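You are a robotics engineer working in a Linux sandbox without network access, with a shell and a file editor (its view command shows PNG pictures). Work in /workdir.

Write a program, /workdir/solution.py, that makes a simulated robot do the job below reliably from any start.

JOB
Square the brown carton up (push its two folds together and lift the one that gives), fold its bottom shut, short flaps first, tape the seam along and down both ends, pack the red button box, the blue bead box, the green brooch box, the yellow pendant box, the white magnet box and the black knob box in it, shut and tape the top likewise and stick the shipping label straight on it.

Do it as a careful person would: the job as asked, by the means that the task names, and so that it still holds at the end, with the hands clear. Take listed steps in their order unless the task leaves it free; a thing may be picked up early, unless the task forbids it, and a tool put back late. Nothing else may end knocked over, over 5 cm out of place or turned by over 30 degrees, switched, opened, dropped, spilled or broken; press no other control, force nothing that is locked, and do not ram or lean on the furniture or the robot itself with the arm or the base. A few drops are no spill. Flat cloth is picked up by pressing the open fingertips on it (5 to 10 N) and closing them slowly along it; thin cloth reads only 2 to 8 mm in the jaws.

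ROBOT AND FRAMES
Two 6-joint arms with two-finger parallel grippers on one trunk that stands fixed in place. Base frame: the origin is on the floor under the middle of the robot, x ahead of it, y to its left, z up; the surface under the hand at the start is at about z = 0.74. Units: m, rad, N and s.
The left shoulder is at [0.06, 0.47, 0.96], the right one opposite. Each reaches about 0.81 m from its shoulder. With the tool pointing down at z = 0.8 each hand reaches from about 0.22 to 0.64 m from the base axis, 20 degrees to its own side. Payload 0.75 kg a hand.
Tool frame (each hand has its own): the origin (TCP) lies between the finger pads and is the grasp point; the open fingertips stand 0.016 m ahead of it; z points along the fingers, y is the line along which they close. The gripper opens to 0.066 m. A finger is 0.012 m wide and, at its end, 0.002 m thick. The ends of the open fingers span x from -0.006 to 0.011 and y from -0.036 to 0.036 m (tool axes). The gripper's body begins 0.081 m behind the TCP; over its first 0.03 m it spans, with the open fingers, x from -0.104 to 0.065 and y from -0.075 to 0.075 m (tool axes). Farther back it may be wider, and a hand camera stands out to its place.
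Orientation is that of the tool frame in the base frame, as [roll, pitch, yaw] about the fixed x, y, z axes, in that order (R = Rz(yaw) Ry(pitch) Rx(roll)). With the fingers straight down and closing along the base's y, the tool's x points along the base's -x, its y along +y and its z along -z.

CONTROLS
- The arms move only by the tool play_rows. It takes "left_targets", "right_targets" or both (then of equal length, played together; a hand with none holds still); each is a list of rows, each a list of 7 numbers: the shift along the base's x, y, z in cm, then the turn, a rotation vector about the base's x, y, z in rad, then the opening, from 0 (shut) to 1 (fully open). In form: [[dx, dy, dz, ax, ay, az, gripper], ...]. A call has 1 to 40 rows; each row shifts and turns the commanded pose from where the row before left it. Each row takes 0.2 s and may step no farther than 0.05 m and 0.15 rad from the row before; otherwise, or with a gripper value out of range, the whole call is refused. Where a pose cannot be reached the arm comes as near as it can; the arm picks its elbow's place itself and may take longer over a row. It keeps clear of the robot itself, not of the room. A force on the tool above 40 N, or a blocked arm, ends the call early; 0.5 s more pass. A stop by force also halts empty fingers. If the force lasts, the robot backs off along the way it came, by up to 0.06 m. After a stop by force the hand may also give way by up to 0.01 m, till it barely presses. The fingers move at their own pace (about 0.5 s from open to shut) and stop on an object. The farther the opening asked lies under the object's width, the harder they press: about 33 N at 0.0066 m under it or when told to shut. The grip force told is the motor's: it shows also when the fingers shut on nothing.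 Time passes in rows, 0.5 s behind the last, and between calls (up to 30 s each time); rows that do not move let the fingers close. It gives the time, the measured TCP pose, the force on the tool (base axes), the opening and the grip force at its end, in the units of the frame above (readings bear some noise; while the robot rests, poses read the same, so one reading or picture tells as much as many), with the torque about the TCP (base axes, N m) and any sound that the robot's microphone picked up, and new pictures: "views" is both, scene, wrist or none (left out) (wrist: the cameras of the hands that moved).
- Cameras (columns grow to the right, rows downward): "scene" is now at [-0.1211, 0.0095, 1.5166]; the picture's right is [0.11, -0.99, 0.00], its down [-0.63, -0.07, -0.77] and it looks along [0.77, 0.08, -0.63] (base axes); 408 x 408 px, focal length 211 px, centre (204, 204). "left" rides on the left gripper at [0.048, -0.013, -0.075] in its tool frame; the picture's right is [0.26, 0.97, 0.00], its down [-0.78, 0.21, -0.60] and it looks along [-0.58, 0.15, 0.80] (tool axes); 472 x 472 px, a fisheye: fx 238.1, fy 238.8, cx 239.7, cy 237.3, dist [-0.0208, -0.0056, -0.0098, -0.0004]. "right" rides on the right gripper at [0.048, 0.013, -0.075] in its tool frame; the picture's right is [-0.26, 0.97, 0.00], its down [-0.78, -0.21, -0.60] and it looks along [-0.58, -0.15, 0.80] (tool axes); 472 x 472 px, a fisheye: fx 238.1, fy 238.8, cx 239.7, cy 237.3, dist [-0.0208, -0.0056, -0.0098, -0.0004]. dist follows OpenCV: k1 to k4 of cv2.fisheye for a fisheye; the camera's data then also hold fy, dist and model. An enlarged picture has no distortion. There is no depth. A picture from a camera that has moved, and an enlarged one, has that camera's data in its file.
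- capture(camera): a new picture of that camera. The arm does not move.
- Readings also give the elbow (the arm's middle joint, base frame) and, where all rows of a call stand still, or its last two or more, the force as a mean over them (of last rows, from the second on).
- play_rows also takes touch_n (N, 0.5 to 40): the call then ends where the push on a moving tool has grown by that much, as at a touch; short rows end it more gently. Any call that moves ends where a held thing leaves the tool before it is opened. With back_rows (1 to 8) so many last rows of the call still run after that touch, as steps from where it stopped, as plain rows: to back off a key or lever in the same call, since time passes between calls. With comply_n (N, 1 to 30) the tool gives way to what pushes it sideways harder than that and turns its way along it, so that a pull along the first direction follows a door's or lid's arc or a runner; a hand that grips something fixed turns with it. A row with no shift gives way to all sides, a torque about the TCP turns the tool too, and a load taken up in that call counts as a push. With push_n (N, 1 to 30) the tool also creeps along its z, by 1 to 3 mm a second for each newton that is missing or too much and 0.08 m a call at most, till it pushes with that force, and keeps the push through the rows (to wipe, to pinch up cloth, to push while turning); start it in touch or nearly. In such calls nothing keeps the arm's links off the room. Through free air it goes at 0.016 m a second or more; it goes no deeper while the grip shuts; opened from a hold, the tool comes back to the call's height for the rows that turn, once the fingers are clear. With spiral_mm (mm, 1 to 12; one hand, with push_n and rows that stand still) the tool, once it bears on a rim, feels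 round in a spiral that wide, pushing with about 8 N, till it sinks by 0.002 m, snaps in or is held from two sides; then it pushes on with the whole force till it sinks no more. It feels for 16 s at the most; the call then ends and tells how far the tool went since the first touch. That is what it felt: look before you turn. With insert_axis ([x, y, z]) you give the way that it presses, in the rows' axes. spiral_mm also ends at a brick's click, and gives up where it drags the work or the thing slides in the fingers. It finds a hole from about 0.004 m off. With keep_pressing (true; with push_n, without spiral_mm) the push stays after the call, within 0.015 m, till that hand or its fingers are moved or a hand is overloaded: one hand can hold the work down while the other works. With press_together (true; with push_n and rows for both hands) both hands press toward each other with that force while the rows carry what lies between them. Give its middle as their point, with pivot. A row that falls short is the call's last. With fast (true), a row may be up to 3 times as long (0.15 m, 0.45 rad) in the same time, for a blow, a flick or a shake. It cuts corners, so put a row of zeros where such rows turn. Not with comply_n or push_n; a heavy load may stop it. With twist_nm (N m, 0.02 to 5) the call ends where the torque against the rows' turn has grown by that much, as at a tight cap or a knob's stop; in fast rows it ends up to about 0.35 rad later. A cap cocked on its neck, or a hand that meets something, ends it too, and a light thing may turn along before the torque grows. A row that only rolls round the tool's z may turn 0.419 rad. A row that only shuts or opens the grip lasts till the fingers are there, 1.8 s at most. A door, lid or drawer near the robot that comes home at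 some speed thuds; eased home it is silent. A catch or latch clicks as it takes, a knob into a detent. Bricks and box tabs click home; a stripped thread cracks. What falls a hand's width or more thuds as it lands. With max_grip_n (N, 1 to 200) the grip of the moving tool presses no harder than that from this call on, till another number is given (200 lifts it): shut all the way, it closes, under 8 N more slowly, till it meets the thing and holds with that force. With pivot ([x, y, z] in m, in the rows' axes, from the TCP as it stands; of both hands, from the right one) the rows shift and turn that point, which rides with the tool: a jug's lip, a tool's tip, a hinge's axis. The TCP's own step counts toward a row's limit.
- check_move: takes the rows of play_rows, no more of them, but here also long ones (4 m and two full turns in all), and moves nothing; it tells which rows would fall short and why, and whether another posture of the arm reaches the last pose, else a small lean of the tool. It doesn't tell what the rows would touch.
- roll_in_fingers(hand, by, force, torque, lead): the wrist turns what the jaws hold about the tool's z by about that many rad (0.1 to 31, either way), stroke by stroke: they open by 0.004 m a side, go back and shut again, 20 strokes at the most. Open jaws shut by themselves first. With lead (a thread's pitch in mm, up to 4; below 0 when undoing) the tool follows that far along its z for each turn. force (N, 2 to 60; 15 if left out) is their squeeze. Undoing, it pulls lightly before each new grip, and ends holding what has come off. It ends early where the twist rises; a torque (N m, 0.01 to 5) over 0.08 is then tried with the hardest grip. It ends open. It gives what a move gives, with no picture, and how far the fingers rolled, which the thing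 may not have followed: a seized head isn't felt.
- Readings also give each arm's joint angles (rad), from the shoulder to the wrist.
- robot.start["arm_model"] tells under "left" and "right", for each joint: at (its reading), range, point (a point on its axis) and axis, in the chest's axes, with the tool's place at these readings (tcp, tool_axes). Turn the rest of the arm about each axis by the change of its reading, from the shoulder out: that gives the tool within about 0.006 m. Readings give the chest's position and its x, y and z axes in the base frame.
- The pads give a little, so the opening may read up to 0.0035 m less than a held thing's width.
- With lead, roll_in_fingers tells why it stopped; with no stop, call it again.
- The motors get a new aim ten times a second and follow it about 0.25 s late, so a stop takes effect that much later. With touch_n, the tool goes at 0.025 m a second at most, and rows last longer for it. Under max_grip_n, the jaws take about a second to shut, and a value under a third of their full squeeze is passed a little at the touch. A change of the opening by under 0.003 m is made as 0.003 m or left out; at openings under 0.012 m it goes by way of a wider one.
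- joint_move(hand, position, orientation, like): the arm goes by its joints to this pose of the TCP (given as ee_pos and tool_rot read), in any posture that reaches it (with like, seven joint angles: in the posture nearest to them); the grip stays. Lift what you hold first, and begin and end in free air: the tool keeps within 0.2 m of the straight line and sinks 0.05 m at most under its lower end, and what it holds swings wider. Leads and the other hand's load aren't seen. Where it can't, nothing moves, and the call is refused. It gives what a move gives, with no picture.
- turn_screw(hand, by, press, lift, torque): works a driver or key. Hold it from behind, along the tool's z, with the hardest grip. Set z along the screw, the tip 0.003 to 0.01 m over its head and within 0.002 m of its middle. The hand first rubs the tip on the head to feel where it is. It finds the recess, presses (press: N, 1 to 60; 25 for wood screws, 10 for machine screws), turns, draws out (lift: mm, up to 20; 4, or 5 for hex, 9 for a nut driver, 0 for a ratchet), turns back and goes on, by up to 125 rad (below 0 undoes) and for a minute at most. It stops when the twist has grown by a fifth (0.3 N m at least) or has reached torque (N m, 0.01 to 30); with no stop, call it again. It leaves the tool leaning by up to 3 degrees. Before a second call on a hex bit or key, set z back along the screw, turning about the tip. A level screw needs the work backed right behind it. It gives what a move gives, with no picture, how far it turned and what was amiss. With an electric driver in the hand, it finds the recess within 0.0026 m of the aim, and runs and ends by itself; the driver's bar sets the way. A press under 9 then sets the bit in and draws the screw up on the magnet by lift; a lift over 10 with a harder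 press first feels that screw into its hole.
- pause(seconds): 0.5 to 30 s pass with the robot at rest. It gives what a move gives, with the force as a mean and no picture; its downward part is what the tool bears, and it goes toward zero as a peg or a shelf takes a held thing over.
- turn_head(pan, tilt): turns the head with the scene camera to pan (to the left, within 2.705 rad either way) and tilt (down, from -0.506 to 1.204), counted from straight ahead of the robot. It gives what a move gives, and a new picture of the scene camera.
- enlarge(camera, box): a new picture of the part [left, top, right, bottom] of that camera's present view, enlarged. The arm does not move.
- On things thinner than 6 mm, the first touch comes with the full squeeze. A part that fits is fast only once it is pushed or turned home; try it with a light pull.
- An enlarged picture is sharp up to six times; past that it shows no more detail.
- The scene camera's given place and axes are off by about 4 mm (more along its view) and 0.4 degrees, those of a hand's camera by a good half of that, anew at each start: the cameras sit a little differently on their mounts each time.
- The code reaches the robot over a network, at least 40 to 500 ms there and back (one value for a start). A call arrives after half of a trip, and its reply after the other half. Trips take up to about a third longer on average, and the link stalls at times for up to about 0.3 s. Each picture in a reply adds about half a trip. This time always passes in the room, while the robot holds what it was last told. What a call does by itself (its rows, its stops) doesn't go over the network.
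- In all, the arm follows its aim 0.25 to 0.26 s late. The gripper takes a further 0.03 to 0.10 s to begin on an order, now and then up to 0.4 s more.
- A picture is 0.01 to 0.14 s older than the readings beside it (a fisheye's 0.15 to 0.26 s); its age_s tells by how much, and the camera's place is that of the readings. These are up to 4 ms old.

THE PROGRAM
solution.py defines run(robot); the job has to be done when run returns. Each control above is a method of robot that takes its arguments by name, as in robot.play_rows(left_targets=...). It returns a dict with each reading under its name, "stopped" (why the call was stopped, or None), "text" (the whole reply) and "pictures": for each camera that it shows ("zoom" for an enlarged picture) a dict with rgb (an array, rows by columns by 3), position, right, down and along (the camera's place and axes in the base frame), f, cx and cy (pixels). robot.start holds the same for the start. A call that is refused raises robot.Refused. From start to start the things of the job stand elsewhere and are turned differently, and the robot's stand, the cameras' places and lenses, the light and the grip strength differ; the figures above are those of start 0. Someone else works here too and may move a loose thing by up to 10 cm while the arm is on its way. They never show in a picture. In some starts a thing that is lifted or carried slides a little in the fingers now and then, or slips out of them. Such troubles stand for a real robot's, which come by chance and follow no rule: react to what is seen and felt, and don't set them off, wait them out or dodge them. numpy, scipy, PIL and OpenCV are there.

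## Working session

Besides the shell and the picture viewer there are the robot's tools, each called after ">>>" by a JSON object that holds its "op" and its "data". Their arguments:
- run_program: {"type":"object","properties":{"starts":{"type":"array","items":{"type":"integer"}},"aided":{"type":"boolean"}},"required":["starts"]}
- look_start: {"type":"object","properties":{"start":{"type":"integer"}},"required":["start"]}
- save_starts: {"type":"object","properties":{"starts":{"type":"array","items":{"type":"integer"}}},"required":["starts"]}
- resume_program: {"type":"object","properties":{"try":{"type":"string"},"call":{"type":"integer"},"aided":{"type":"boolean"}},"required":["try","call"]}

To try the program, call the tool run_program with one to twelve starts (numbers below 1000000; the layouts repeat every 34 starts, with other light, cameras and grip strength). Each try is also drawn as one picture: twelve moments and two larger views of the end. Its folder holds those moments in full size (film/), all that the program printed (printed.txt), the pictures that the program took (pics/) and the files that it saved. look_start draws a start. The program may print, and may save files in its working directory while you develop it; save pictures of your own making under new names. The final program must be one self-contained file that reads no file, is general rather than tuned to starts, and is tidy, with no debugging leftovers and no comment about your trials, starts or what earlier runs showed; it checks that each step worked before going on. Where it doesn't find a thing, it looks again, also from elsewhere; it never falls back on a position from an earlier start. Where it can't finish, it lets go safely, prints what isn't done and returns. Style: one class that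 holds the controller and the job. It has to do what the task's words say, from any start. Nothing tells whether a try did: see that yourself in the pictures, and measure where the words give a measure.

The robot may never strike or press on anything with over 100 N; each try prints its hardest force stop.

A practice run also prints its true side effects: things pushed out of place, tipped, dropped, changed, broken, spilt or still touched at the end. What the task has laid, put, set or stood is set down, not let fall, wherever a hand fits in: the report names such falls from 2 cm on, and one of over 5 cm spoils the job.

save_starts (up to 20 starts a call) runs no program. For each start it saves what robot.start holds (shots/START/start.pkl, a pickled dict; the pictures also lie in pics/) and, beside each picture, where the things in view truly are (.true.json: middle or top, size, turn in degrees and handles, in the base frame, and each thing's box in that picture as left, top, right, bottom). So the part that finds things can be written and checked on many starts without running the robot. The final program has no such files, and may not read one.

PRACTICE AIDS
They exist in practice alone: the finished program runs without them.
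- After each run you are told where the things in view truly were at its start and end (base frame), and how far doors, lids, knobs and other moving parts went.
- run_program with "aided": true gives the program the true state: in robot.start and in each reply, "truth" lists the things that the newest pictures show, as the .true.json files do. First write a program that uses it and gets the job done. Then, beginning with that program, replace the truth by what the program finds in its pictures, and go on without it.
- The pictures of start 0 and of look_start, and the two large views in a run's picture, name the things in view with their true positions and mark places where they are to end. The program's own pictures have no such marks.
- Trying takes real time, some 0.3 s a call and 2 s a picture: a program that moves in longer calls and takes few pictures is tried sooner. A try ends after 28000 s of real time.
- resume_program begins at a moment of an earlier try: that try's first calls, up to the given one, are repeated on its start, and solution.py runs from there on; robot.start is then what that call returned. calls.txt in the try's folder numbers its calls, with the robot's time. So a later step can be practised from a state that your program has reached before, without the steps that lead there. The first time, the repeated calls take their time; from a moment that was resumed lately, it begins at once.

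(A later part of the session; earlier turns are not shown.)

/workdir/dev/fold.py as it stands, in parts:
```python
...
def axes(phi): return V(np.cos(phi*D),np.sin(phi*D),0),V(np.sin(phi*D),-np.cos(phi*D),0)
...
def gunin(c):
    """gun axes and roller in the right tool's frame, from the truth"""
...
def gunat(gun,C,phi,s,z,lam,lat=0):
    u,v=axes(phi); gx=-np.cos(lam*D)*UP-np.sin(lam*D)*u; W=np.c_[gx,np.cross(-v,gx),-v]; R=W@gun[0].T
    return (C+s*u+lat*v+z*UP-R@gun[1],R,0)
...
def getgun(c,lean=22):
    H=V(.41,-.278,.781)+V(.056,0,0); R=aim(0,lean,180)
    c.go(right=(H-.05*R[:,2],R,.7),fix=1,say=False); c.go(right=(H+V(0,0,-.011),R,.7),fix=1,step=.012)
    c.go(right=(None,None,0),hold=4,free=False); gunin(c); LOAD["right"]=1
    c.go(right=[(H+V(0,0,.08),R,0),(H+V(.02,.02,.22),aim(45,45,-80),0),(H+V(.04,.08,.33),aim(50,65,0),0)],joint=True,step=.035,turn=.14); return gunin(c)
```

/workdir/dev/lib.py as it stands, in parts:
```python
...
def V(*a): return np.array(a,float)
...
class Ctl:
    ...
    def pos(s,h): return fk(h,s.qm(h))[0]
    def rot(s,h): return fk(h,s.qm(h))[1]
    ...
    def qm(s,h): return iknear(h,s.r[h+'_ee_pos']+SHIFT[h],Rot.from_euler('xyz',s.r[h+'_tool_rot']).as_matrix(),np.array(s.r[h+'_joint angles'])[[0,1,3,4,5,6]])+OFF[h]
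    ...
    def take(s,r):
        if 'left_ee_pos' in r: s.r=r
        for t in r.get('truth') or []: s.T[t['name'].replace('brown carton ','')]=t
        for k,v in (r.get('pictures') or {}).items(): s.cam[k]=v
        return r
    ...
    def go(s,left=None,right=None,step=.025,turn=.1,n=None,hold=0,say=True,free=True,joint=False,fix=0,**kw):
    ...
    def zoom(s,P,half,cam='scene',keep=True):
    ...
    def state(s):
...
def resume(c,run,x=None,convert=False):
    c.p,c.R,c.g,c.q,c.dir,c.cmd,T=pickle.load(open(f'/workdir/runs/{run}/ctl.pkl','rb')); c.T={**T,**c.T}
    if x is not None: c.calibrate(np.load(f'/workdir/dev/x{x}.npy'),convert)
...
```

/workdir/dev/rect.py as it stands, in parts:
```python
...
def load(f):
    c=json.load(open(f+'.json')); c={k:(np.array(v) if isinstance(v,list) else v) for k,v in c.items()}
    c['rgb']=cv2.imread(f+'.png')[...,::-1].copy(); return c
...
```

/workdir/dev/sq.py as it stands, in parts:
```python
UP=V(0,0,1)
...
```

```bash
cd /workdir && for f in e16 e20 e21 e22 e23 e24 e25; do echo "#### $f"; cat dev/$f.py; done; cat dev/mock.py; cat mk.sh lv.sh
```

```text
#### e16
def stand2(c,h,M,F,M2,yaw2,lean=30,off=.04):
    s=SG[h]; G=F+V(-.008,-s*off,0); R0=Ry(-90*D)@aim(90*s,lean)
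    c.one(h,(G-.07*R0[:,2]+V(0,0,.05),R0,.6),joint=True,say=False)
    c.one(h,(G-.05*R0[:,2],R0,.6),fix=1,say=False); c.one(h,(G,R0,.6),fix=1,say=False)
    c.one(h,(None,None,0),hold=4,free=False,say=False)
    W=[]
    for t in np.linspace(0,1,7)[1:]:
        Q=Rz(yaw2*t*D)@Ry(92*D*t); Mt=M+(M2-M)*t; Mt[2]=.74+.075*np.cos(t*np.pi/2)+.123*np.sin(t*np.pi/2)+.025*min(1,3*t)
        W.append((Mt+Q@(G-M),Q@R0,0))
    c.one(h,W,step=.015,turn=.08,say=False)
    Q=Rz(yaw2*D)@Ry(90*D); P=V(M2[0],M2[1],.870)+Q@(G-M)
    c.one(h,(P,Q@R0,0),step=.008,free=False); c.state()
def main(c):
    resume(c,'027_start4')
    c.go(left=(V(.4,.28,.95),aim(-60,20),1),right=(V(.33,-.17,.98),aim(60,30),1),say=False)
    stand2(c,'right',V(.448,.036,.815),V(.363,.015,.89),V(.40,.04,.863),0)
    c.dump('ctl0.pkl')
    B=np.array(c.T['back wall']['centre']); yaw=c.T['brown carton']['yaw']*D; n=V(-np.cos(yaw),-np.sin(yaw),0); m=V(n[1],-n[0],0); azn=np.degrees(np.arctan2(n[1],n[0]))
    H=V(B[0],B[1],.912)+.103*n-.075*m
    def at(a,r=.05,out=0,off=.012):
        t=a*D; lean=45-15*np.clip((a-60)/60,0,1)
        d=np.cos(t)*UP-np.sin(t)*n; o=np.cos(t)*n+np.sin(t)*UP
        R=aim(azn+180,lean); return (H+off*m+r*d+o*(.004+out)-.016*R[:,2],R,1)
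    c.go(left=at(0,.11,.06),joint=True,say=False)
    c.go(left=at(0,.05,.05),fix=1,say=False)
    for seq in((0,),(10,),(20,),(30,45),(60,75),(90,),(75,60,45,30,15),(30,45,60,75,90,105),(120,),(135,),(120,105,90,75,60,45,30)):
        c.go(left=[at(a) for a in seq],free=False,step=.012); c.state()
        if seq[-1] in(90,135,30,15,10): c.zoom(V(.4,.04,.92),.22)
    c.dump()
#### e20
VIEWS=[(0.29,0.21,0.93,-120,-20,-90),(0.46,0.18,0.93,-20,-20,-80),(0.49,0.33,0.93,-90,50,140),(0.37,0.36,0.97,-40,60,140),(0.3,0.2,0.94,-80,40,-100),(0.44,0.25,0.95,-150,50,-100),(0.49,0.24,0.95,50,60,-140),(0.46,0.19,0.94,10,60,-130)]
def both(x,y,z,az,lean,roll): return dict(left=(V(x,y,z),aim(az,lean,roll),1),right=(V(x,-y,z),aim(-az,lean,-roll),1))
def main(c):
    out=dict(scene=[],views=[])
    c.go(**both(.24,.5,1.05,0,0,0),joint=True,step=.04,turn=.13,say=False)
    c.take(c.robot.turn_head(pan=0,tilt=.85)); out['head']=c.cam['scene']; c.ims.append(c.cam['scene']['rgb']); out['truth']=dict(c.T)
    for y in (.42,.14,-.14,-.42):
        out['scene'].append(c.zoom(V(.46,y,.745),.2))
    out['truth']=dict(c.T)
    for x in VIEWS:
        r=c.go(**both(*x),joint=True,step=.04,turn=.13,hold=2,say=False,views='wrist')
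        if r['stopped']: print(r['stopped'])
        for h in SH: out['views'].append(dict(h=h,q=c.qm(h),pic=r['pictures'][h])); c.ims.append(r['pictures'][h]['rgb'])
    c.go(**both(.24,.5,1.05,0,0,0),joint=True,step=.04,turn=.13,say=False)
    pickle.dump(out,open('cal.pkl','wb')); c.cols=7; c.size=280
#### e21
def main(c):
    resume(c,'033_start4',4,True); C,phi=where(c); u,v=axes(phi); zh=.912
    H=C-.073*v+zh*UP; R0=aim(phi+180,45); G=tip(H+.066*u-.002*v+.0*UP,R0,0)[0]
    c.go(left=(G-.1*R0[:,2]+.03*UP,R0,.45),say=False); c.go(left=(G-.07*R0[:,2]+.02*UP,R0,.45),fix=1,say=False)
    c.go(left=[(G+.025*UP,R0,.45),(G,R0,.45)],free=False,step=.012); c.state()
    c.go(left=(None,None,0),hold=4,free=False); c.state(); c.zoom(C+.92*UP,.22)
    unpinch(c,'right'); c.go(right=(V(.42,-.15,1.05),aim(86,45),.4),say=False)
    K=C-.103*u+(zh-.004)*UP
    def at(a,r=.042,out=0):
        t=a*D; return tip(K+.015*v+r*(np.cos(t)*UP+np.sin(t)*u)+(.007+out)*(np.sin(t)*UP-np.cos(t)*u),aim(phi,45),.4)
    c.go(right=at(0,.055,.025),fix=1,say=False)
    for seq in((0,15,30,45),(60,75,90,105)):
        c.go(right=[at(a,.055-.015*a/105) for a in seq],free=False,step=.012); c.state()
    def rot(a,g=0,back=0):
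        Q=mat(u*a*D); return (H+Q@(G-H-back*R0[:,2]),Q@R0,g)
    for seq in((10,20),(30,),(40,),(50,)):
        c.go(left=[rot(a) for a in seq],free=False,step=.012,turn=.08); c.state()
    c.zoom(C+.92*UP,.22)
    c.go(right=[at(60,.05,.02),at(20,.09,.04)],step=.015); c.state()
    K=C+.073*v+zh*UP
    def at(a,r=.05,out=0):
        t=a*D; return tip(K-.03*u+r*(np.cos(t)*UP-np.sin(t)*v)+(.008+out)*(np.sin(t)*UP+np.cos(t)*v),aim(phi,45),0)
    c.go(right=[tip(K-.12*u+.12*UP,aim(phi,45),0),tip(K-.1*u+.1*UP+.03*v,aim(phi,45),0),at(0,.055,.02)],fix=1,say=False)
    for seq in((0,15,30),(45,60),(75,90),(100,),(75,45,30)):
        c.go(right=[at(a,.055-.01*a/90) for a in seq],free=False,step=.012); c.state()
        if seq[-1] in(100,30): c.zoom(C+.92*UP,.22)
    c.dump()
#### e22
def gunbeta(c):
    c.take(c.robot.capture(camera='right')); c.take(c.robot.capture(camera='scene')); t=c.T['red tape gun']; R=c.rot('right'); p=c.pos('right')
    a=R.T@(np.array(t['centre'])-p); b=R.T@(np.array(t['handles'][0])-p); d=a-b
    print('   gun in tool',np.round(a*1000),np.round(b*1000),'beta %.1f yaw %.1f'%(np.arctan2(d[2],abs(d[0]))/D,np.arcsin(d[1]/np.linalg.norm(d))/D))
    return a,b
def main(c):
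    resume(c,'040_start4',4,False); C,phi=where(c,V(.391,.023,0),82); zh=.912
    c.go(right=[(c.p['right']+V(0,-.05,.04),None,1),(V(.36,-.27,1.05),aim(60,20),1)],say=False)
    u,v=axes(phi); H=C-.073*v+zh*UP; p,R=c.p['left'],c.R['left']
    c.go(left=[(H+mat(-u*a*D)@(p-H),mat(-u*a*D)@R,0) for a in(10,20,30)],free=False,step=.012,turn=.08,say=False)
    Q=mat(u*20*D); c.go(left=(None,None,.4),hold=2,free=False,say=False)
    c.go(left=(H+Q@(.05*u+.045*UP),Q@aim(phi+180,18),.4),fix=1,say=False); c.go(left=(None,None,0),hold=3,free=False); C,phi=where(c,C,phi)
    carry(c,'left',C,phi,V(.42,.08,0),145); C,phi=where(c,V(.42,.08,0),145); u,v=axes(phi)
    c.go(left=(None,None,.4),hold=3,free=False,say=False); c.go(left=(c.p['left']-.07*c.R['left'][:,2],None,.4),say=False); c.state(); assert MOCK or c.T['inside']['top'][2]<.91
    c.go(left=(C+.1*u+.05*v+1.07*UP,aim(phi+180,30),0),say=False); C,phi=where(c,C,phi); c.zoom(C+.92*UP,.2)
    longs(c,C,phi,zh); C,phi=where(c,C,phi)
    c.go(right=(V(.36,-.27,1.0),aim(90,5),.7),joint=True,say=False); c.take(c.robot.turn_head(pan=-.3,tilt=.8))
    H=np.array(c.T['red tape gun']['handles'][0]) if not MOCK else V(.41,-.278,.781); H=H+V(.05,0,0); R=aim(180,0)
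    c.go(right=(H+V(0,0,.06),R,.7),fix=1,say=False); c.go(right=(H+V(0,0,-.008),R,.7),fix=1,step=.012)
    c.go(right=(None,None,0),hold=4,free=False)
    if not MOCK: gunbeta(c)
    c.go(right=(H+V(0,0,.17),None,0))
    if not MOCK: gunbeta(c)
    c.dump()
#### e23
def main(c):
    resume(c,'044_start4',4,False); C,phi=V(.429,.088,0),145; zh=.912; u,v=axes(phi)
    gun=getgun(c); c.take(c.robot.turn_head(pan=0,tilt=.75))
    c.go(right=gunat(gun,C,phi,-.15,.93,-5,-.05),joint=True); gun=gunin(c)
    c.go(right=gunat(gun,C,phi,-.135,.87,-5),fix=1); gun=gunin(c); c.shot('left')
    c.go(right=gunat(gun,C,phi,-.109,.87,-5),free=False,step=.005,hold=3); gunin(c); c.state()
    c.go(right=gunat(gun,C,phi,-.111,.914,-5),free=False,step=.006); gunin(c)
    W=[gunat(gun,C,phi,-.105-.009*np.cos(a*D),.914+.011*np.sin(a*D),-5) for a in(45,90)]+[gunat(gun,C,phi,-.09,.921,-5)]
    c.go(right=W,free=False,step=.006); gunin(c); c.zoom(C-.08*u+.92*UP,.12)
    c.go(right=gunat(gun,C,phi,0,.918,0),free=False,step=.008); gunin(c); c.state(); c.zoom(C-.04*u+.92*UP,.16); c.shot('left')
#### e24
def main(c):
    global PLAY
    PLAY=PLAY*0; rng=np.random.default_rng(1); log=[]
    def rec(tag):
        log.append((tag,{h:(iknear(h,*c.cmd[h],c.qm(h)),c.qm(h),np.r_[c.r[h+'_ft_force'],c.r[h+'_ft_torque']]) for h in SH})); pickle.dump(log,open('log.pkl','wb'))
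    rec('start')
    def rnd(h,gun):
        s=-SG[h]
        for i in range(500):
            if gun and h=='right': p=V(rng.uniform(.3,.55),rng.uniform(-.25,0),rng.uniform(1.05,1.15)); R=aim(rng.uniform(45,70),rng.uniform(45,65),rng.uniform(-40,20))
            else: p=V(rng.uniform(.3,.52),s*rng.uniform(.2 if not gun else .3,.45),rng.uniform(.92,1.08)); R=aim(-s*rng.uniform(0,90),rng.uniform(0,45),rng.uniform(-30,30))
            q=ik(h,p,R)
            if okq(q) and q[4]>.35 and q[2]>.7: return (p,R,None)
        raise RuntimeError
    def batch(n,gun):
        for i in range(n):
            c.go(left=rnd('left',gun),right=rnd('right',gun),joint=True,free=False,say=False,step=.04,turn=.14); rec(('big',gun))
            d={h:unit(rng.normal(size=3)) for h in SH}
            for k in range(2):
                c.go(**{h:(c.p[h]+.012*d[h],None,None) for h in SH},free=False,say=False); rec(('small',gun))
            if i%4==0: c.take(c.robot.pause(seconds=1.5)); rec(('pause',gun))
    batch(16,0)
    c.go(right=(V(.3,-.45,1.05),aim(0,0),.7),joint=True,free=False,say=False); c.take(c.robot.turn_head(pan=-.3,tilt=.8))
    if not MOCK and 'red tape gun' not in c.T: return
    H=(V(.41,-.278,.781) if MOCK else np.array(c.T['red tape gun']['handles'][0]))+V(.05,0,0); R=aim(0,22,180)
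    c.go(right=[(V(.36,-.27,1.0),aim(90,5),.7),(H-.08*R[:,2],R,.7)],free=False,say=False); c.go(right=(H+V(0,0,-.015),R,.7),free=False,step=.012)
    c.go(right=(None,None,0),hold=4,free=False)
    c.go(right=[(H+V(0,0,.1),R,0),(H+V(.02,.02,.24),aim(45,45,-80),0),(H+V(.04,.08,.35),aim(50,65,0),0)],joint=True,step=.035,turn=.14,free=False); gunin(c)
    batch(12,1); gunin(c)
#### e25
def main(c):
    resume(c,'044_start4',4,False); C,phi=V(.429,.088,0),145; zh=.912; u,v=axes(phi); LOAD['right']=1
    c.sync('right'); c.g['right']=0; gun=gunin(c) if not MOCK else gunin(c)
    if MOCK: c.go(right=gunat(gun,C,phi,-.15,.93,-5,-.05),joint=True)
    c.go(right=gunat(gun,C,phi,-.135,.87,-5),fix=1)
    def tw():
        h='right'; print('      dq',np.round((c.q[h]-c.qm(h))*1000),'T',c.r['right_ft_torque']); gunin(c)
    for s in(-.107,-.097,-.087):
        c.go(right=gunat(gun,C,phi,s,.87,-5),free=False,step=.005,hold=2); tw()
    c.go(right=gunat(gun,C,phi,-.087,.89,-5),free=False,step=.005); tw()
    c.go(right=gunat(gun,C,phi,-.087,.91,-5),free=False,step=.005); tw()
    c.go(right=gunat(gun,C,phi,-.092,.93,-5),free=False,step=.005); tw(); c.zoom(C-.08*u+.92*UP,.12)
    c.go(right=gunat(gun,C,phi,-.07,.918,-5),free=False,step=.005); tw(); c.zoom(C-.08*u+.92*UP,.12)
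    c.go(right=gunat(gun,C,phi,0.02,.918,5),free=False,step=.008); tw(); c.state(); c.zoom(C-.04*u+.92*UP,.16)
"""dry run: python3 dev/mock.py START [RUN]  (perfect tracking, stale truth)"""
import sys,os,runpy,io,contextlib; sys.path.insert(0,'/workdir/dev')
from lib import *
from body import cloud
from scipy.spatial import cKDTree
class Robot:
    class Refused(Exception): pass
    def __init__(s,start,run=None):
        st=pickle.load(open(f'/workdir/shots/{start}/start.pkl','rb')); s.pics={k:st.get(k) or st['pictures'][k] for k in('scene','left','right')}
        s.truth=[t for c in ('scene','left','right') for t in json.load(open(f'/workdir/shots/{start}/pics/000_{c}.true.json'))['things']]
        s.q={h:np.array(st[h+'_joint angles'])[[0,1,3,4,5,6]] for h in SH}; s.g={h:1 for h in SH}; s.t=0; s.n=0
        if run:
            p,R,s.g,s.q,_,_,T=pickle.load(open(f'/workdir/runs/{run}/ctl.pkl','rb'))[:7]; s.truth=list(T.values())
        s.c=_ if run else {h:fk(h,servo(h,s.q[h],0))[:2] for h in SH}
        if run: s.q={h:iknear(h,*s.c[h],s.q[h]) for h in SH}
        pass; s.start=s.reply()
    def reply(s):
        s.n+=1; r={'stopped':None,'text':'','time_s':s.t,'truth':s.truth,'pictures':{**s.pics,'zoom':s.pics['scene']}}
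        for h in SH:
            p,R=fk(h,s.q[h])[:2]; r.update({h+'_ee_pos':p,h+'_tool_rot':Rot.from_matrix(R).as_euler('xyz'),h+'_ft_force':np.zeros(3),h+'_ft_torque':np.zeros(3),h+'_grip_width':s.g[h]*.066,h+'_grasp_force':0.,h+'_joint angles':np.insert(s.q[h],2,0)})
        return r
    def play_rows(s,**k):
        n=max(len(k.get(h+'_targets',[])) for h in SH); dm=9; jm=(0,); zm=9
        for i in range(n):
            for h in SH:
                if h+'_targets' not in k: continue
                r=k[h+'_targets'][i]; p,R=s.c[h]; s.c[h]=(p+np.array(r[:3])/100,mat(r[3:6])@R); q=iknear(h,*s.c[h],s.q[h]); s.g[h]=r[6]
                if q is not None:
                    jm=max(jm,(np.abs(q-s.q[h]).max(),h,q[4])); mid=servo(h,s.q[h],0); pl=servo(h,s.q[h],1)-mid; s.q[h]=s.q[h]+np.sign(q-mid)*np.maximum(np.abs(q-mid)-pl,0)
            a,b=[cloud(h,s.q[h],s.g[h]) for h in SH]; dm=min(dm,cKDTree(a).query(b)[0].min())
        if dm<.025 or jm[0]>.3:
            f=sys._getframe(); L=[]
            while f: L+=[f'{f.f_code.co_name}:{f.f_lineno}'] if 'solution' in f.f_code.co_filename else []; f=f.f_back
            print('WARN',L[1:3],'gap %.3f'%dm,'joint step',jm,file=sys.stderr)
        s.t+=.5+.2*n; return s.reply()
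    def __getattr__(s,n): return lambda **k: s.reply()
os.makedirs('/tmp/mock',exist_ok=True); os.chdir('/tmp/mock'); r=Robot(*sys.argv[1:3])
with contextlib.redirect_stdout(io.StringIO()): runpy.run_path('/workdir/solution.py')['run'](r)
print('mock ok',round(r.t),'s',r.n,'calls')
#!/bin/bash
cat /workdir/dev/lib.py "$@" > /workdir/solution.py
#!/bin/bash
cd /workdir; d=$(ls -dt runs/* | head -1); if [ -f $d/${1:-sheet}.png ]; then cp $d/${1:-sheet}.png v.png; else python3 -c "
import cv2; cv2.imwrite('v.png',cv2.imread('$d/film.png')[600:,120:520])"; echo nosheet; fi; date +%T
```

```bash
cd /workdir && cat dev/calib.py; cat dev/body.py; tail -40 runs/050_start4/printed.txt; ls runs/050_start4
```

```text
import sys; sys.path.insert(0,'/workdir/dev')
from lib import *
import time
MM=.00125; X0,X1,Y0,Y1=.24,.68,-.6,.6
def grid(z):
    x=X1-MM*np.arange(int((X1-X0)/MM)); y=Y1-MM*np.arange(int((Y1-Y0)/MM))
    return np.stack([*np.meshgrid(x,y,indexing='ij'),np.full((len(x),len(y)),z)],-1)
def cell(rc,z): return np.c_[X1-MM*rc[:,0],Y1-MM*rc[:,1],np.full(len(rc),z)]
def warp(pic,G):
    uv=project(pic,G.reshape(-1,3)).reshape(*G.shape[:2],2).astype(np.float32)-.5
    n=pic['rgb'].shape[0]; ok=(uv>1).all(-1)&(uv<n-2).all(-1)&((G-pic['position'])@pic['along']>0)
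    return cv2.remap(np.ascontiguousarray(pic['rgb']),uv[...,0],uv[...,1],cv2.INTER_LINEAR),ok,uv
def axes_of(pic): return np.c_[pic['right'],pic['down'],pic['along']]
def posed(pic,p,A): return {**pic,'position':p,'right':A[:,0],'down':A[:,1],'along':A[:,2]}
def ortho(A): U,_,W=np.linalg.svd(A); return U@W

def band(im):
    g=im.astype(np.float32); return cv2.GaussianBlur(g,(0,0),1.3)-cv2.GaussianBlur(g,(0,0),8)
PRIOR=np.r_[[.005]*3,[.007]*3,np.tile(np.r_[[.015,.01,.01,.04,.02,.02],[.004,.004,.0015],[.002]*3,[.004]*3],2)]
def scene_pose(pic,x): return pic['position']+x[:3],mat(x[3:6])@axes_of(pic)
def hand_pose(v,x):
    h=v['h']; e=x[6:21] if h=='left' else x[21:36]
    p0,R0=fk(h,v['q'])[:2]; p,R=fk(h,v['q']+e[:6])[:2]; pic=v['pic']
    return p+e[6:9]+R@(R0.T@(pic['position']-p0)+e[9:12]),R@mat(e[12:15])@R0.T@axes_of(pic)
def matches(tiles,views,x,reach):
    rays=[];level=[];obs=[]; k=14
    for z in (.746,.786,.827):
        G=grid(z); M=np.zeros((*G.shape[:2],3),np.float32); seen=np.zeros(G.shape[:2],bool)
        for t in tiles:
            im,ok,_=warp(posed(t,*scene_pose(t,x)),G); ok2=cv2.erode(ok.astype(np.uint8),np.ones((9,9)))>0; M[ok2]=band(im)[ok2]; seen|=ok2
        room=cv2.erode(np.pad(seen[1:-1,1:-1],1).astype(np.uint8),np.ones((2*k+3,2*k+3)))
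        C=cv2.goodFeaturesToTrack(M.mean(2),260,.002,12,mask=room,blockSize=11)[:,0,::-1].astype(int)
        first=len(rays); rays+=list((cell(C,z)-scene_pose(tiles[0],x)[0])@mat(x[3:6])); level+=[z]*len(C)
        for j,v in enumerate(views):
            pic=posed(v['pic'],*hand_pose(v,x)); im,ok,_=warp(pic,G); W=np.pad(band(im),((reach,reach),(reach,reach),(0,0)))
            d=G-pic['position']; ok&=(np.linalg.norm(d,axis=2)<2*np.abs(d[...,2]))
            for i,(r,c) in enumerate(C):
                if not ok[r,c]: continue
                S=cv2.matchTemplate(W[r-k:r+k+1+2*reach,c-k:c+k+1+2*reach],M[r-k:r+k+1,c-k:c+k+1],cv2.TM_CCOEFF_NORMED)
                a,b=np.unravel_index(S.argmax(),S.shape)
                if S[a,b]<.72 or not(0<a<2*reach and 0<b<2*reach): continue
                ca=2*S[a,b]-S[a-1,b]-S[a+1,b]; cb=2*S[a,b]-S[a,b-1]-S[a,b+1]
                if min(ca,cb)<.01: continue
                rc=V(r+a-reach+(S[a+1,b]-S[a-1,b])/2/ca,c+b-reach+(S[a,b+1]-S[a,b-1])/2/cb)
                obs.append((first+i,j,*unit((cell(rc[None],z)[0]-pic['position'])@axes_of(pic))))
    return np.array(rays),np.array(level),np.array(obs)
def adjust(tiles,views,x,rays,level,obs,scales):
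    f,j,d=obs[:,0].astype(int),obs[:,1].astype(int),obs[:,2:]; z=level.copy(); n=len(z)
    sz=np.where(level<.76,.005,.002)
    def miss(x,z):
        p=scene_pose(tiles[0],x)[0]; a=rays[f]@mat(x[3:6]).T; A=p+a*((z[f]-p[2])/a[:,2])[:,None]
        poses=[hand_pose(v,x) for v in views]; c=np.array([q[0] for q in poses])[j]; b=np.einsum('nij,nj->ni',np.array([q[1] for q in poses])[j],d)
        return (c+b*((z[f]-c[:,2])/b[:,2])[:,None]-A)[:,:2]
    for s in scales:
        r=miss(x,z); J=np.stack([(miss(x+1e-5*e,z)-r)/1e-5 for e in np.eye(len(x))],-1); K=(miss(x,z+1e-5)-r)/1e-5
        w=1/(1+(r**2).sum(1)/s**2)**2/max(.0015,s/2)**2
        B=np.zeros((n,len(x))); np.add.at(B,f,np.einsum('n,nij,ni->nj',w,J,K))
        c=np.bincount(f,w*(K*K).sum(1),n)+1/sz**2; g=np.bincount(f,w*(K*r).sum(1),n)+(z-level)/sz**2
        H=np.einsum('n,nij,nik->jk',w,J,J)+np.diag(1/PRIOR**2)-B.T@(B/c[:,None])
        dx=-np.linalg.solve(H,np.einsum('n,nij,ni->j',w,J,r)+x/PRIOR**2-B.T@(g/c)); x=x+dx; z=z-(g+B@dx)/c
    e=np.linalg.norm(miss(x,z),axis=1); good=e<.002
    return x,np.bincount(j[good],minlength=len(views)),good.mean(),np.median(e[good]),z[np.bincount(f[good],minlength=n)>=3]
if __name__=='__main__':
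    TRUE={4:([-.95,-.47,.48,3.23,1.12,0],[6.5,3.4,0]),16:([.15,-.07,-.12,-.56,.65,-.46],[1.7,-.6,-.7]),10:([-.61,.13,.03,1.95,.74,-.2],[2.8,1.9,1.2])}
    for s in map(int,sys.argv[1:]):
        d=pickle.load(open(f'runs/039_start{s}/cal.pkl','rb')); x=np.zeros(36); t0=time.time()
        for reach,scales in((20,(.02,.012,.008,.005,.003)),(6,(.004,.003,.002,.0015,.0015))):
            m=matches(d['scene'],d['views'],x,reach); x,cnt,fr,med,z=adjust(d['scene'],d['views'],x,*m,scales)
            print(s,cnt,f'{fr:.2f} {med*1000:.2f} t{time.time()-t0:.1f}')
        print('  scene',np.round(x[:3]*1000,1),np.round(x[3:6]/D,2),'z',np.histogram(z,np.arange(.733,.76,.002))[0],np.median(z[(z>.77)&(z<.8)]),np.median(z[z>.81]))
        for o in(6,21): print('  ',np.round(x[o:o+6]/D,2),np.round(x[o+6:o+12]*1000,1),np.round(x[o+12:o+15]/D,2))
        if s in TRUE:
            for p,a in(((.45,.2,.76),(-90,15)),((.4,.13,.96),(-90,45)),((.47,.08,.93),(-90,30)),((.45,.35,.78),(0,0)),((.4,.05,.8),(-20,10)),((.45,.05,1.1),(-60,90))):
                q=ik('left',V(*p),aim(*a)); t=fk('left',q+V(*TRUE[s][0])*D)[0]+V(*TRUE[s][1])/1000; print('     raw',np.round((t-p)*1000),'left over',np.round((t-fk('left',q+x[6:12])[0]-x[12:15])*1000,1))
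        np.save(f'dev/x{s}.npy',x)
from lib import *
def boxpts(lo,hi,d=.012):
    ax=[np.linspace(a,b,max(2,int(np.ceil((b-a)/d))+1)) for a,b in zip(lo,hi)]
    P=np.array(np.meshgrid(*ax)).reshape(3,-1).T
    return P[(np.isclose(P,lo)|np.isclose(P,hi)).any(1)]
HAND=np.vstack([boxpts((-.028,-.078,-.10),(.028,.078,-.075)),boxpts((.04,-.025,-.095),(.065,.025,-.07)),boxpts((-.118,-.026,-.14),(-.065,.026,-.093)),boxpts((-.065,-.015,-.14),(0,.015,-.11)),boxpts((-.03,-.03,-.2),(.03,.03,-.1))])
def fingers(g):
    P=[]
    for z in np.linspace(.016,-.07,10):
        k=min(1,(.016-z)/.066)
        P+=[(x*(.006+.022*k),s*(g*.033+t*(.002+.024*k)),z) for x in(-1,0,1) for s in(-1,1) for t in(0,1)]
    return np.array(P)
def cloud(h,q,g):
    p,R,e,w=fk(h,q); A=np.vstack([HAND,fingers(g)])@R.T+p
    ax=unit(w-e); a=unit(np.cross(ax,V(0,0,1))); b=np.cross(ax,a)
    F=[e+(w-e)*t+.035*(np.cos(k)*a+np.sin(k)*b) for t in np.linspace(0,1.1,16) for k in np.arange(8)*np.pi/4]
    return np.vstack([A,F])
UP=V(0,0,1)
def axes(phi): return V(np.cos(phi*D),np.sin(phi*D),0),V(np.sin(phi*D),-np.cos(phi*D),0)
def tip(P,R,g): return (P-.016*R[:,2],R,g)
def plates(C,phi,zh,near=0,far=0,left=0,right=0,z0=.74):
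    """list of (origin, axes 3x3, half sizes)"""
    u,v=axes(phi); L=[]
    for n,t,d,w,a in((-v,u,.073,.105,near),(v,u,.073,.105,far),(u,v,.103,.069,left),(-u,v,.103,.069,right)):
        L.append((C+n*d+UP*(zh+z0)/2,np.c_[t,UP,n],V(w,(zh-z0)/2,.002)))
        e=np.cos(a*D)*UP-np.sin(a*D)*n; L.append((C+n*d+UP*zh+.0375*e,np.c_[t,e,np.cross(t,e)],V(w,.0375,.002)))
    return L
def dist(P,L): return min(np.linalg.norm(np.maximum(np.abs((P-o)@A)-h,0),axis=1).min() for o,A,h in L)
def far_part(h,q,g,skip=.04):
    P=cloud(h,q,g); p,R=fk(h,q)[:2]; return P[(P-p)@R[:,2]<.016-skip]
   gun in tool [ 42. -14.  11.] [-41.   3. -34.] beta 28.1 yaw -0.2
t172 r[ 589   -6 1035] e[  1   5 -14] r1.4 F[-13  -8  -8] w21.8/33
t174 r[ 592  -10 1035] e[  4   1 -14] r1.2 F[21 14 -4] w21.8/33
t175 r[ 579    0 1016] e[ 13  -5 -33] r3.0 F[ 3  2 -1] w21.8/32
   STOP ['stopped in row 5 (right hand): the arm was blocked; the commanded pose is now the measured']
      dq [0. 0. 0. 0. 0. 0.] T [-0.06, 0.0, 0.08]
   gun in tool [ 43. -15.  10.] [-40.   3. -34.] beta 28.2 yaw -0.4
t178 r[ 566   -1 1032] e[  9 -12 -17] r2.7 F[17  6 -4] w21.8/33
      dq [ 19. -10. -23.  13.   8.  38.] T [-0.44, -0.46, 0.12]
   gun in tool [ 41. -15.  10.] [-41.   4. -34.] beta 28.3 yaw -1.0
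t180 r[ 561    3 1033] e[ 12 -13 -16] r3.3 F[17  6 -3] w21.8/33
      dq [ 22. -12. -17.  15.  11.  51.] T [-0.59, -0.47, 0.12]
   gun in tool [ 41. -15.  10.] [-41.   5. -34.] beta 28.5 yaw -1.9
t181 r[ 561    5 1054] e[ 12 -12 -15] r2.9 F[  4  -3 -10] w22.2/33
   STOP ['heard: rip']
      dq [ 23. -12. -14.   5.   6.  54.] T [-0.26, -0.83, -0.12]
   gun in tool [ 41. -16.  10.] [-40.   6. -34.] beta 28.2 yaw -3.3
t183 r[ 560    6 1073] e[ 11 -11 -16] r3.2 F[-2 -9 -9] w22.2/33
   STOP ['heard: rip']
      dq [ 21. -11. -21.   1.  11.  65.] T [-0.3, -0.81, -0.07]
   gun in tool [ 41. -16.  10.] [-40.   6. -34.] beta 28.4 yaw -3.4
t184 r[ 564    4 1086] e[ 11  -9 -23] r2.5 F[ -7 -10  -8] w22.2/33
   STOP ['heard: rip']
      dq [ 19. -13. -37.  -3.  17.  50.] T [-0.05, -0.61, -0.03]
   gun in tool [ 42. -16.   9.] [-40.   6. -34.] beta 28.1 yaw -3.2
t187 r[ 550   12 1084] e[ 15 -15 -13] r4.1 F[18  6 -1] w22.9/33
      dq [ 26.  -5. -22.  19.  13.  62.] T [-0.62, -0.59, 0.15]
   gun in tool [ 41. -18.  11.] [-40.   9. -33.] beta 28.7 yaw -6.0
t191 r[ 460   77 1088] e[ 24 -19 -16] r5.9 F[  3 -12  -8] w26.3/33
      dq [ 41.  -2. -35.  29.  11.  78.] T [-0.73, -1.11, 0.19]
   gun in tool [ 36. -27.   8.] [-40.  17. -30.] beta 26.3 yaw -17.1
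    C[0.346, 0.048, 0.864] yaw-38.0 tilt90 bbf=87 bw=92 fbf=85 in[0.394, 0.109, 0.906] -38.0 lbf=90 lw=88 rbf=90
calls.txt
ctl.pkl
film
film.png
hang.txt
pics
printed.txt
sheet.png
solution.py
```

```bash
cd /workdir
python3 - <<'E'
import json,glob,numpy as np
for s in range(20):
    T={t['name']:t for t in json.load(open(f'shots/{s}/pics/000_scene.true.json'))['things']}
    o=[]
    for n,t in T.items():
        if 'board' in n or n in('red tape gun','brown carton') or 'feeder' in n or 'label' in n: o.append(f"{n.split()[-2][:5] if ' ' in n else ''}{n.split()[-1][:4]}{np.round(t.get('centre',t.get('top'))[:2],2)}y{t['yaw']:.0f}")
    print(s,*o)
E
cat > dev/e26.py <<'E'
def main(c):
    resume(c,'044_start4',4,False); C,phi=V(.429,.088,0),145; zh=.912; u,v=axes(phi)
    gun=getgun(c); c.take(c.robot.turn_head(pan=0,tilt=.75))
    def tw():
        h='right'; r=c.pos(h)+c.rot(h)@gunin(c)[1]-C if not MOCK else C; print('      roller s %.0f lat %.0f z %.0f'%(r@u*1000,r@v*1000,r[2]*1000),'dq',np.round((c.q[h]-c.qm(h))*1000))
    c.go(right=gunat(gun,C,phi,-.15,.93,-12,-.05),joint=True); gun=gunin(c)
    c.go(right=gunat(gun,C,phi,-.135,.87,-12),fix=1); tw()
    for s in(-.107,-.095):
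        c.go(right=gunat(gun,C,phi,s,.87,-12),free=False,step=.005,hold=1); tw()
    c.go(right=gunat(gun,C,phi,-.095,.89,-12),free=False,step=.005); tw()
    c.go(right=gunat(gun,C,phi,-.095,.91,-12),free=False,step=.005); tw()
    c.go(right=gunat(gun,C,phi,-.10,.928,-10),free=False,step=.005); tw(); c.zoom(C-.08*u+.92*UP,.12)
    c.go(right=gunat(gun,C,phi,-.085,.926,-5),free=False,step=.005); tw(); c.zoom(C-.08*u+.92*UP,.12)
    c.go(right=gunat(gun,C,phi,-.06,.916,0),free=False,step=.005); tw(); c.zoom(C-.08*u+.92*UP,.12)
    c.go(right=gunat(gun,C,phi,0.0,.916,5),free=False,step=.008); tw(); c.state(); c.zoom(C-.04*u+.92*UP,.16)
E
./mk.sh dev/sq.py dev/fold.py dev/e26.py; timeout 60 python3 dev/mock.py 4 044_start4
```

```text
0 shipplabe[ 0.49 -0.32]y-87 orderboar[0.49 0.44]y-85 tapegun[ 0.49 -0.17]y3
1 shipplabe[ 0.44 -0.47]y-86 orderboar[0.42 0.37]y180
2 browncart[0.41 0.04]y-67 shipplabe[ 0.41 -0.47]y-87
3 browncart[0.42 0.03]y-87 shipplabe[ 0.44 -0.45]y-91
4 shipplabe[ 0.5  -0.41]y-90
5 browncart[0.43 0.06]y-77 shipplabe[ 0.43 -0.47]y-89
6 browncart[0.45 0.06]y-103 shipplabe[ 0.48 -0.44]y-91 orderboar[0.49 0.3 ]y-85
7 browncart[0.38 0.04]y-79 shipplabe[ 0.45 -0.47]y-92
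8 shipplabe[ 0.5  -0.46]y-90 orderboar[0.49 0.3 ]y-92
9 browncart[0.38 0.04]y-77 shipplabe[ 0.43 -0.48]y-89
10 shipplabe[ 0.45 -0.41]y-88
11 browncart[0.41 0.03]y-92 shipplabe[ 0.45 -0.48]y-84
12 shipplabe[ 0.5  -0.41]y-90
13 browncart[0.39 0.06]y-72 shipplabe[ 0.4  -0.48]y-94
14 browncart[0.46 0.02]y-90 shipplabe[ 0.47 -0.47]y-90 orderboar[0.4 0.3]y94
15 browncart[0.42 0.2 ]y-104 shipplabe[ 0.48 -0.38]y-88 orderboar[0.42 0.49]y-1
16 browncart[0.43 0.1 ]y-81 shipplabe[ 0.48 -0.41]y-88 orderboar[0.48 0.34]y-88
17 browncart[0.38 0.13]y-87 shipplabe[ 0.43 -0.36]y-91
18 browncart[ 0.39 -0.02]y-69 shipplabe[ 0.45 -0.52]y-85
19 browncart[0.44 0.15]y-77 shipplabe[ 0.43 -0.34]y-91 tapegun[ 0.44 -0.2 ]y-1
mock ok 29 s 21 calls
```

>>> {"op": "resume_program", "data": {"try": "044_start4", "call": 146, "aided": true}}

```text
start 4: the program ran to its end; ended at 189 s after 46 calls; force stops 0; side effects: tape gun is still touched; carton back bottom is still touched; carton front bottom is still touched; picture: runs/051_start4/film.png
truly, at the start (base frame, m): red button box middle [0.395, 0.397, 0.769], turned -87.0 degrees; brown carton inside top [0.423, 0.1, 0.818], turned -90.0 degrees; blue bead box middle [0.395, 0.303, 0.769], turned -94.0 degrees; green brooch box middle [0.485, 0.397, 0.769], turned -89.0 degrees; yellow pendant box middle [0.485, 0.303, 0.769], turned -87.0 degrees; white magnet box middle [0.575, 0.397, 0.769], turned -94.0 degrees; black knob box middle [0.575, 0.303, 0.769], turned -89.0 degrees; shipping label middle [0.5, -0.407, 0.827], turned -90.0 degrees; brown carton back bottom flap middle [0.379, -0.05, 0.751], turned to 0.0 degrees (shut 90.0, open 0.0); brown carton front bottom flap middle [0.379, 0.1, 0.742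], turned to 0.0 degrees (shut 90.0, open 0.0); brown carton left bottom flap middle [0.383, 0.13, 0.748], turned to 0.0 degrees (shut 90.0, open 0.0); brown carton back wall middle [0.466, -0.05, 0.751], turned to 178.0 degrees (shut 90.0, open 0.0); brown carton left wall middle [0.465, 0.13, 0.748], turned to 2.0 degrees (shut 90.0, open 0.0); brown carton back top flap middle [0.552, -0.05, 0.751], turned to 0.0 degrees (shut 90.0, open 0.0); brown carton front top flap middle [0.552, 0.1, 0.742], turned to 0.0 degrees (shut 90.0, open 0.0); brown carton left top flap middle [0.548, 0.13, 0.748], turned to 0.0 degrees (shut 90.0, open 0.0)
truly, at the end (base frame, m): brown carton middle [0.385, 0.025, 0.864], turned -35.0 degrees; red button box middle [0.395, 0.397, 0.769], turned -87.0 degrees; brown carton inside top [0.429, 0.088, 0.906], turned -35.0 degrees; blue bead box middle [0.395, 0.303, 0.769], turned -94.0 degrees; green brooch box middle [0.485, 0.397, 0.769], turned -89.0 degrees; yellow pendant box middle [0.485, 0.303, 0.769], turned -87.0 degrees; white magnet box middle [0.575, 0.397, 0.769], turned -94.0 degrees; black knob box middle [0.575, 0.303, 0.769], turned -89.0 degrees; shipping label middle [0.5, -0.407, 0.827], turned -90.0 degrees; brown carton left bottom flap middle [0.374, 0.128, 0.908], turned to 90.0 degrees (shut 90.0, open 0.0); brown carton left wall middle [0.343, 0.15, 0.864], turned to 89.8 degrees (shut 90.0, open 0.0); red tape gun middle [0.461, 0.066, 1.072], turned -24.0 degrees; brown carton front bottom flap middle [0.407, 0.056, 0.912], turned to 90.0 degrees (shut 90.0, open 0.0); brown carton back bottom flap middle [0.452, 0.119, 0.912], turned to 90.3 degrees (shut 90.0, open 0.0); brown carton back wall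 middle [0.474, 0.15, 0.864], turned to 90.2 degrees (shut 90.0, open 0.0); brown carton right bottom flap middle [0.486, 0.048, 0.908], turned to 90.0 degrees (shut 90.0, open 0.0)
truly, parts that move: brown carton back bottom flap turns from 90 (shut) to 0 (open) degrees: 0 at the start, 0 to 90.3 on the way, 90.3 at the end; brown carton front bottom flap turns from 90 (shut) to 0 (open) degrees: 0 at the start, 0 to 90 on the way, 90 at the end; brown carton left bottom flap turns from 90 (shut) to 0 (open) degrees: 0 at the start, 0 to 90 on the way, 90 at the end; brown carton back wall turns from 90 (shut) to 0 (open) degrees: 178 at the start, 90.1 to 178 on the way, 90.2 at the end; brown carton left wall turns from 90 (shut) to 0 (open) degrees: 2 at the start, 2 to 89.9 on the way, 89.8 at the end; brown carton back top flap turns from 90 (shut) to 0 (open) degrees: 0 at the start, 0 to 0 on the way, 0 at the end; brown carton front top flap turns from 90 (shut) to 0 (open) degrees: 0 at the start, 0 to 0 on the way, 0 at the end; brown carton left top flap turns from 90 (shut) to 0 (open) degrees: 0 at the start, 0 to 0 on the way, 0 at the end
t159 r[ 470 -279  771] e[ 4 -1  1] r0.6 F[-6 -3  4] w45.9/0
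t160 r[ 467 -277  771] e[1 1 1] r0.5 F[ 7  2 -2] w45.9/0
t162 r[ 466 -276  771] e[0 2 1] r0.2 F[6 3 2] w21.8/33
   gun in tool [ 37. -18.   5.] [-50.  -3. -31.] beta 22.1 yaw 0.8
t167 r[ 503 -196 1113] e[-3  2  2] r0.6 F[ 1 -1 -8] w21.8/33
   gun in tool [ 40. -14.   5.] [-47.   3. -31.] beta 22.3 yaw 0.1
t171 r[ 589  -72 1094] e[ 0  0 -4] r0.6 F[-12  -5  -7] w21.8/34
   gun in tool [ 47. -15.  12.] [-36.   3. -32.] beta 28.4 yaw -0.2
t172 r[ 607  -24 1046] e[ 0 -1 -1] r0.5 F[-14  -8  -7] w21.8/33
   gun in tool [ 46. -15.  12.] [-36.   2. -32.] beta 28.3 yaw -0.4
      roller s -135 lat 0 z 870 dq [0. 0. 0. 0. 0. 0.]
t174 r[ 590  -12 1049] e[ 6 -5  3] r1.7 F[17  8 -3] w21.8/33
   gun in tool [ 46. -15.  11.] [-36.   3. -34.] beta 28.6 yaw -0.6
      roller s -120 lat -0 z 871 dq [ 8. -0.  9. 19.  2.  8.]
t176 r[ 584   -8 1052] e[10 -8  5] r3.4 F[19  7 -3] w21.8/33
   gun in tool [ 46. -15.  12.] [-36.   4. -33.] beta 28.6 yaw -1.1
      roller s -118 lat -0 z 872 dq [14. -3. 24. 41. -5. 16.]
t177 r[ 584   -8 1066] e[ 9 -8  0] r3.4 F[ 2 -4 -9] w21.8/33
   gun in tool [ 45. -15.  11.] [-36.   4. -34.] beta 29.0 yaw -1.5
      roller s -119 lat 1 z 887 dq [12. -3.  5. 27. 10. 35.]
t179 r[ 584   -7 1087] e[10 -7  0] r3.3 F[-10 -11 -10] w21.8/33
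   STOP ['heard: rip']
   gun in tool [ 46. -15.  12.] [-36.   4. -33.] beta 28.7 yaw -1.1
      roller s -118 lat 1 z 907 dq [ 12. -11.  23.  29.  -3.  30.]
t181 r[ 575    1 1106] e[2 0 0] r0.2 F[-14 -10 -10] w21.8/33
   gun in tool [ 46. -15.  11.] [-36.   3. -34.] beta 28.8 yaw -0.9
      roller s -102 lat 1 z 929 dq [  1. -13.  25.   7. -12.  -5.]
t183 r[ 550   18 1113] e[2 0 3] r0.5 F[15 12  1] w21.8/33
   gun in tool [ 45. -15.  11.] [-36.   4. -34.] beta 28.8 yaw -1.3
      roller s -89 lat 2 z 930 dq [  2.  -8.  24.   8. -12.  -2.]
t186 r[ 516   42 1114] e[ 1  0 10] r0.7 F[12 11  1] w21.8/33
   gun in tool [ 45. -15.  12.] [-37.   4. -33.] beta 28.9 yaw -1.3
      roller s -63 lat 3 z 928 dq [  0.  -1.  30.  13. -17.  -9.]
t189 r[ 452   85 1116] e[ 0 -1  9] r0.9 F[ 7  9 -2] w21.8/33
   STOP ['heard: snap']
   gun in tool [ 45. -14.  12.] [-37.   4. -33.] beta 29.2 yaw -1.1
      roller s -2 lat 4 z 927 dq [-2.  7. 11. 13. -6. -3.]
    C[0.385, 0.025, 0.864] yaw-35.0 tilt90 bbf=90 bw=90 fbf=90 in[0.429, 0.088, 0.906] -35.0 lbf=90 lw=90 rbf=90
```

```bash
cd /workdir && ./lv.sh
```

```text
15:05:41
```

View /workdir/v.png

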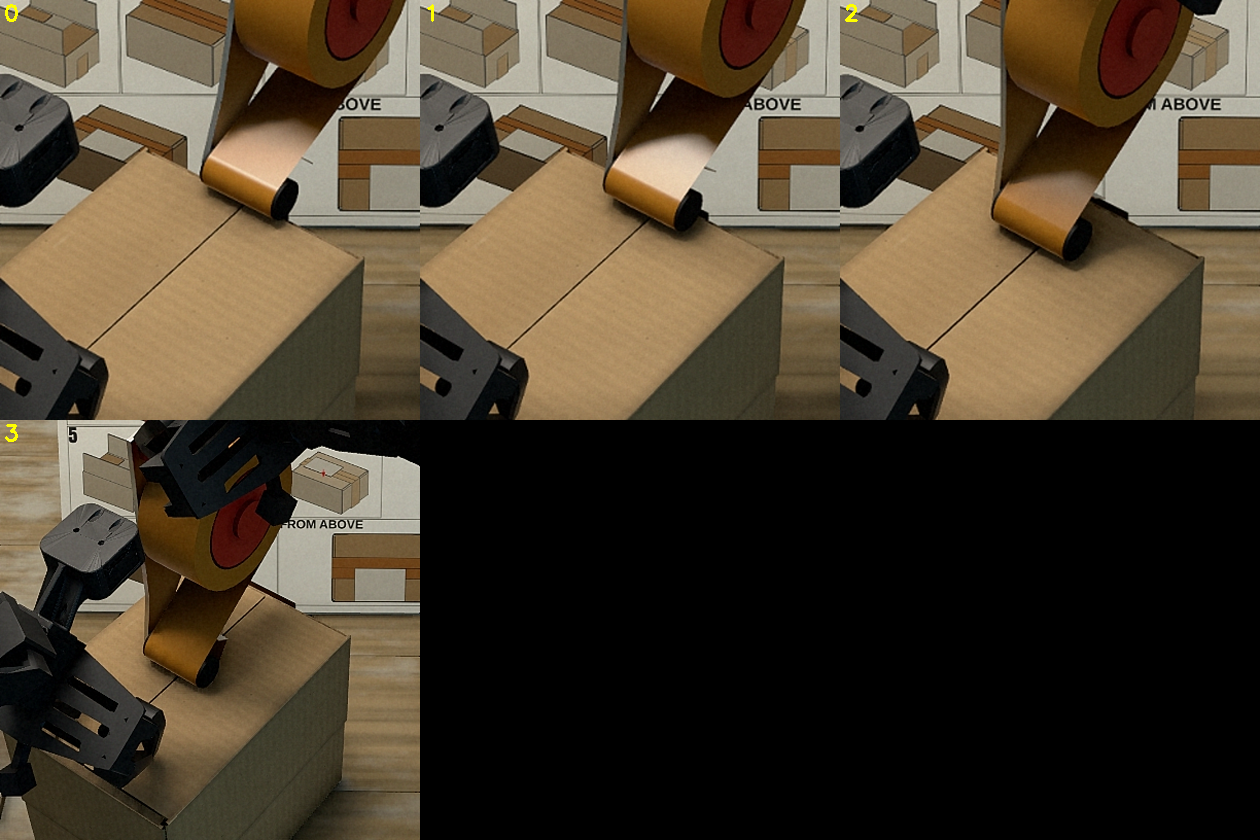

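```bash
cd /workdir && ls runs/051_start4/film runs/051_start4/pics | head -60; python3 -c "
import cv2,glob
f=sorted(glob.glob('runs/051_start4/film/*'))
for x in f: print(x,cv2.imread(x).shape if x.endswith(('png','jpg')) else '')
"
```

```text
runs/051_start4/film:
00_151s.png
01_162s.png
02_162s.png
03_169s.png
04_171s.png
05_174s.png
06_176s.png
07_179s.png
08_181s.png
09_186s.png
10_189s.png
11_189s.png

runs/051_start4/pics:
176_scene.json
176_scene.png
183_right.json
183_right.png
184_scene.json
184_scene.png
186_right.json
186_right.png
187_scene.json
187_scene.png
188_scene.json
188_scene.png
190_right.json
190_right.png
191_scene.json
191_scene.png
193_right.json
193_right.png
194_scene.json
194_scene.png
196_right.json
196_right.png
197_scene.json
197_scene.png
199_right.json
199_right.png
200_scene.json
200_scene.png
202_right.json
202_right.png
203_scene.json
203_scene.png
205_right.json
205_right.png
206_scene.json
206_scene.png
208_right.json
208_right.png
209_scene.json
209_scene.png
210_zoom.json
210_zoom.png
212_right.json
212_right.png
213_scene.json
runs/051_start4/film/00_151s.png (400, 640, 3)
runs/051_start4/film/01_162s.png (400, 640, 3)
runs/051_start4/film/02_162s.png (400, 640, 3)
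runs/051_start4/film/03_169s.png (400, 640, 3)
runs/051_start4/film/04_171s.png (400, 640, 3)
runs/051_start4/film/05_174s.png (400, 640, 3)
runs/051_start4/film/06_176s.png (400, 640, 3)
runs/051_start4/film/07_179s.png (400, 640, 3)
runs/051_start4/film/08_181s.png (400, 640, 3)
runs/051_start4/film/09_186s.png (400, 640, 3)
runs/051_start4/film/10_189s.png (400, 640, 3)
runs/051_start4/film/11_189s.png (400, 640, 3)
```

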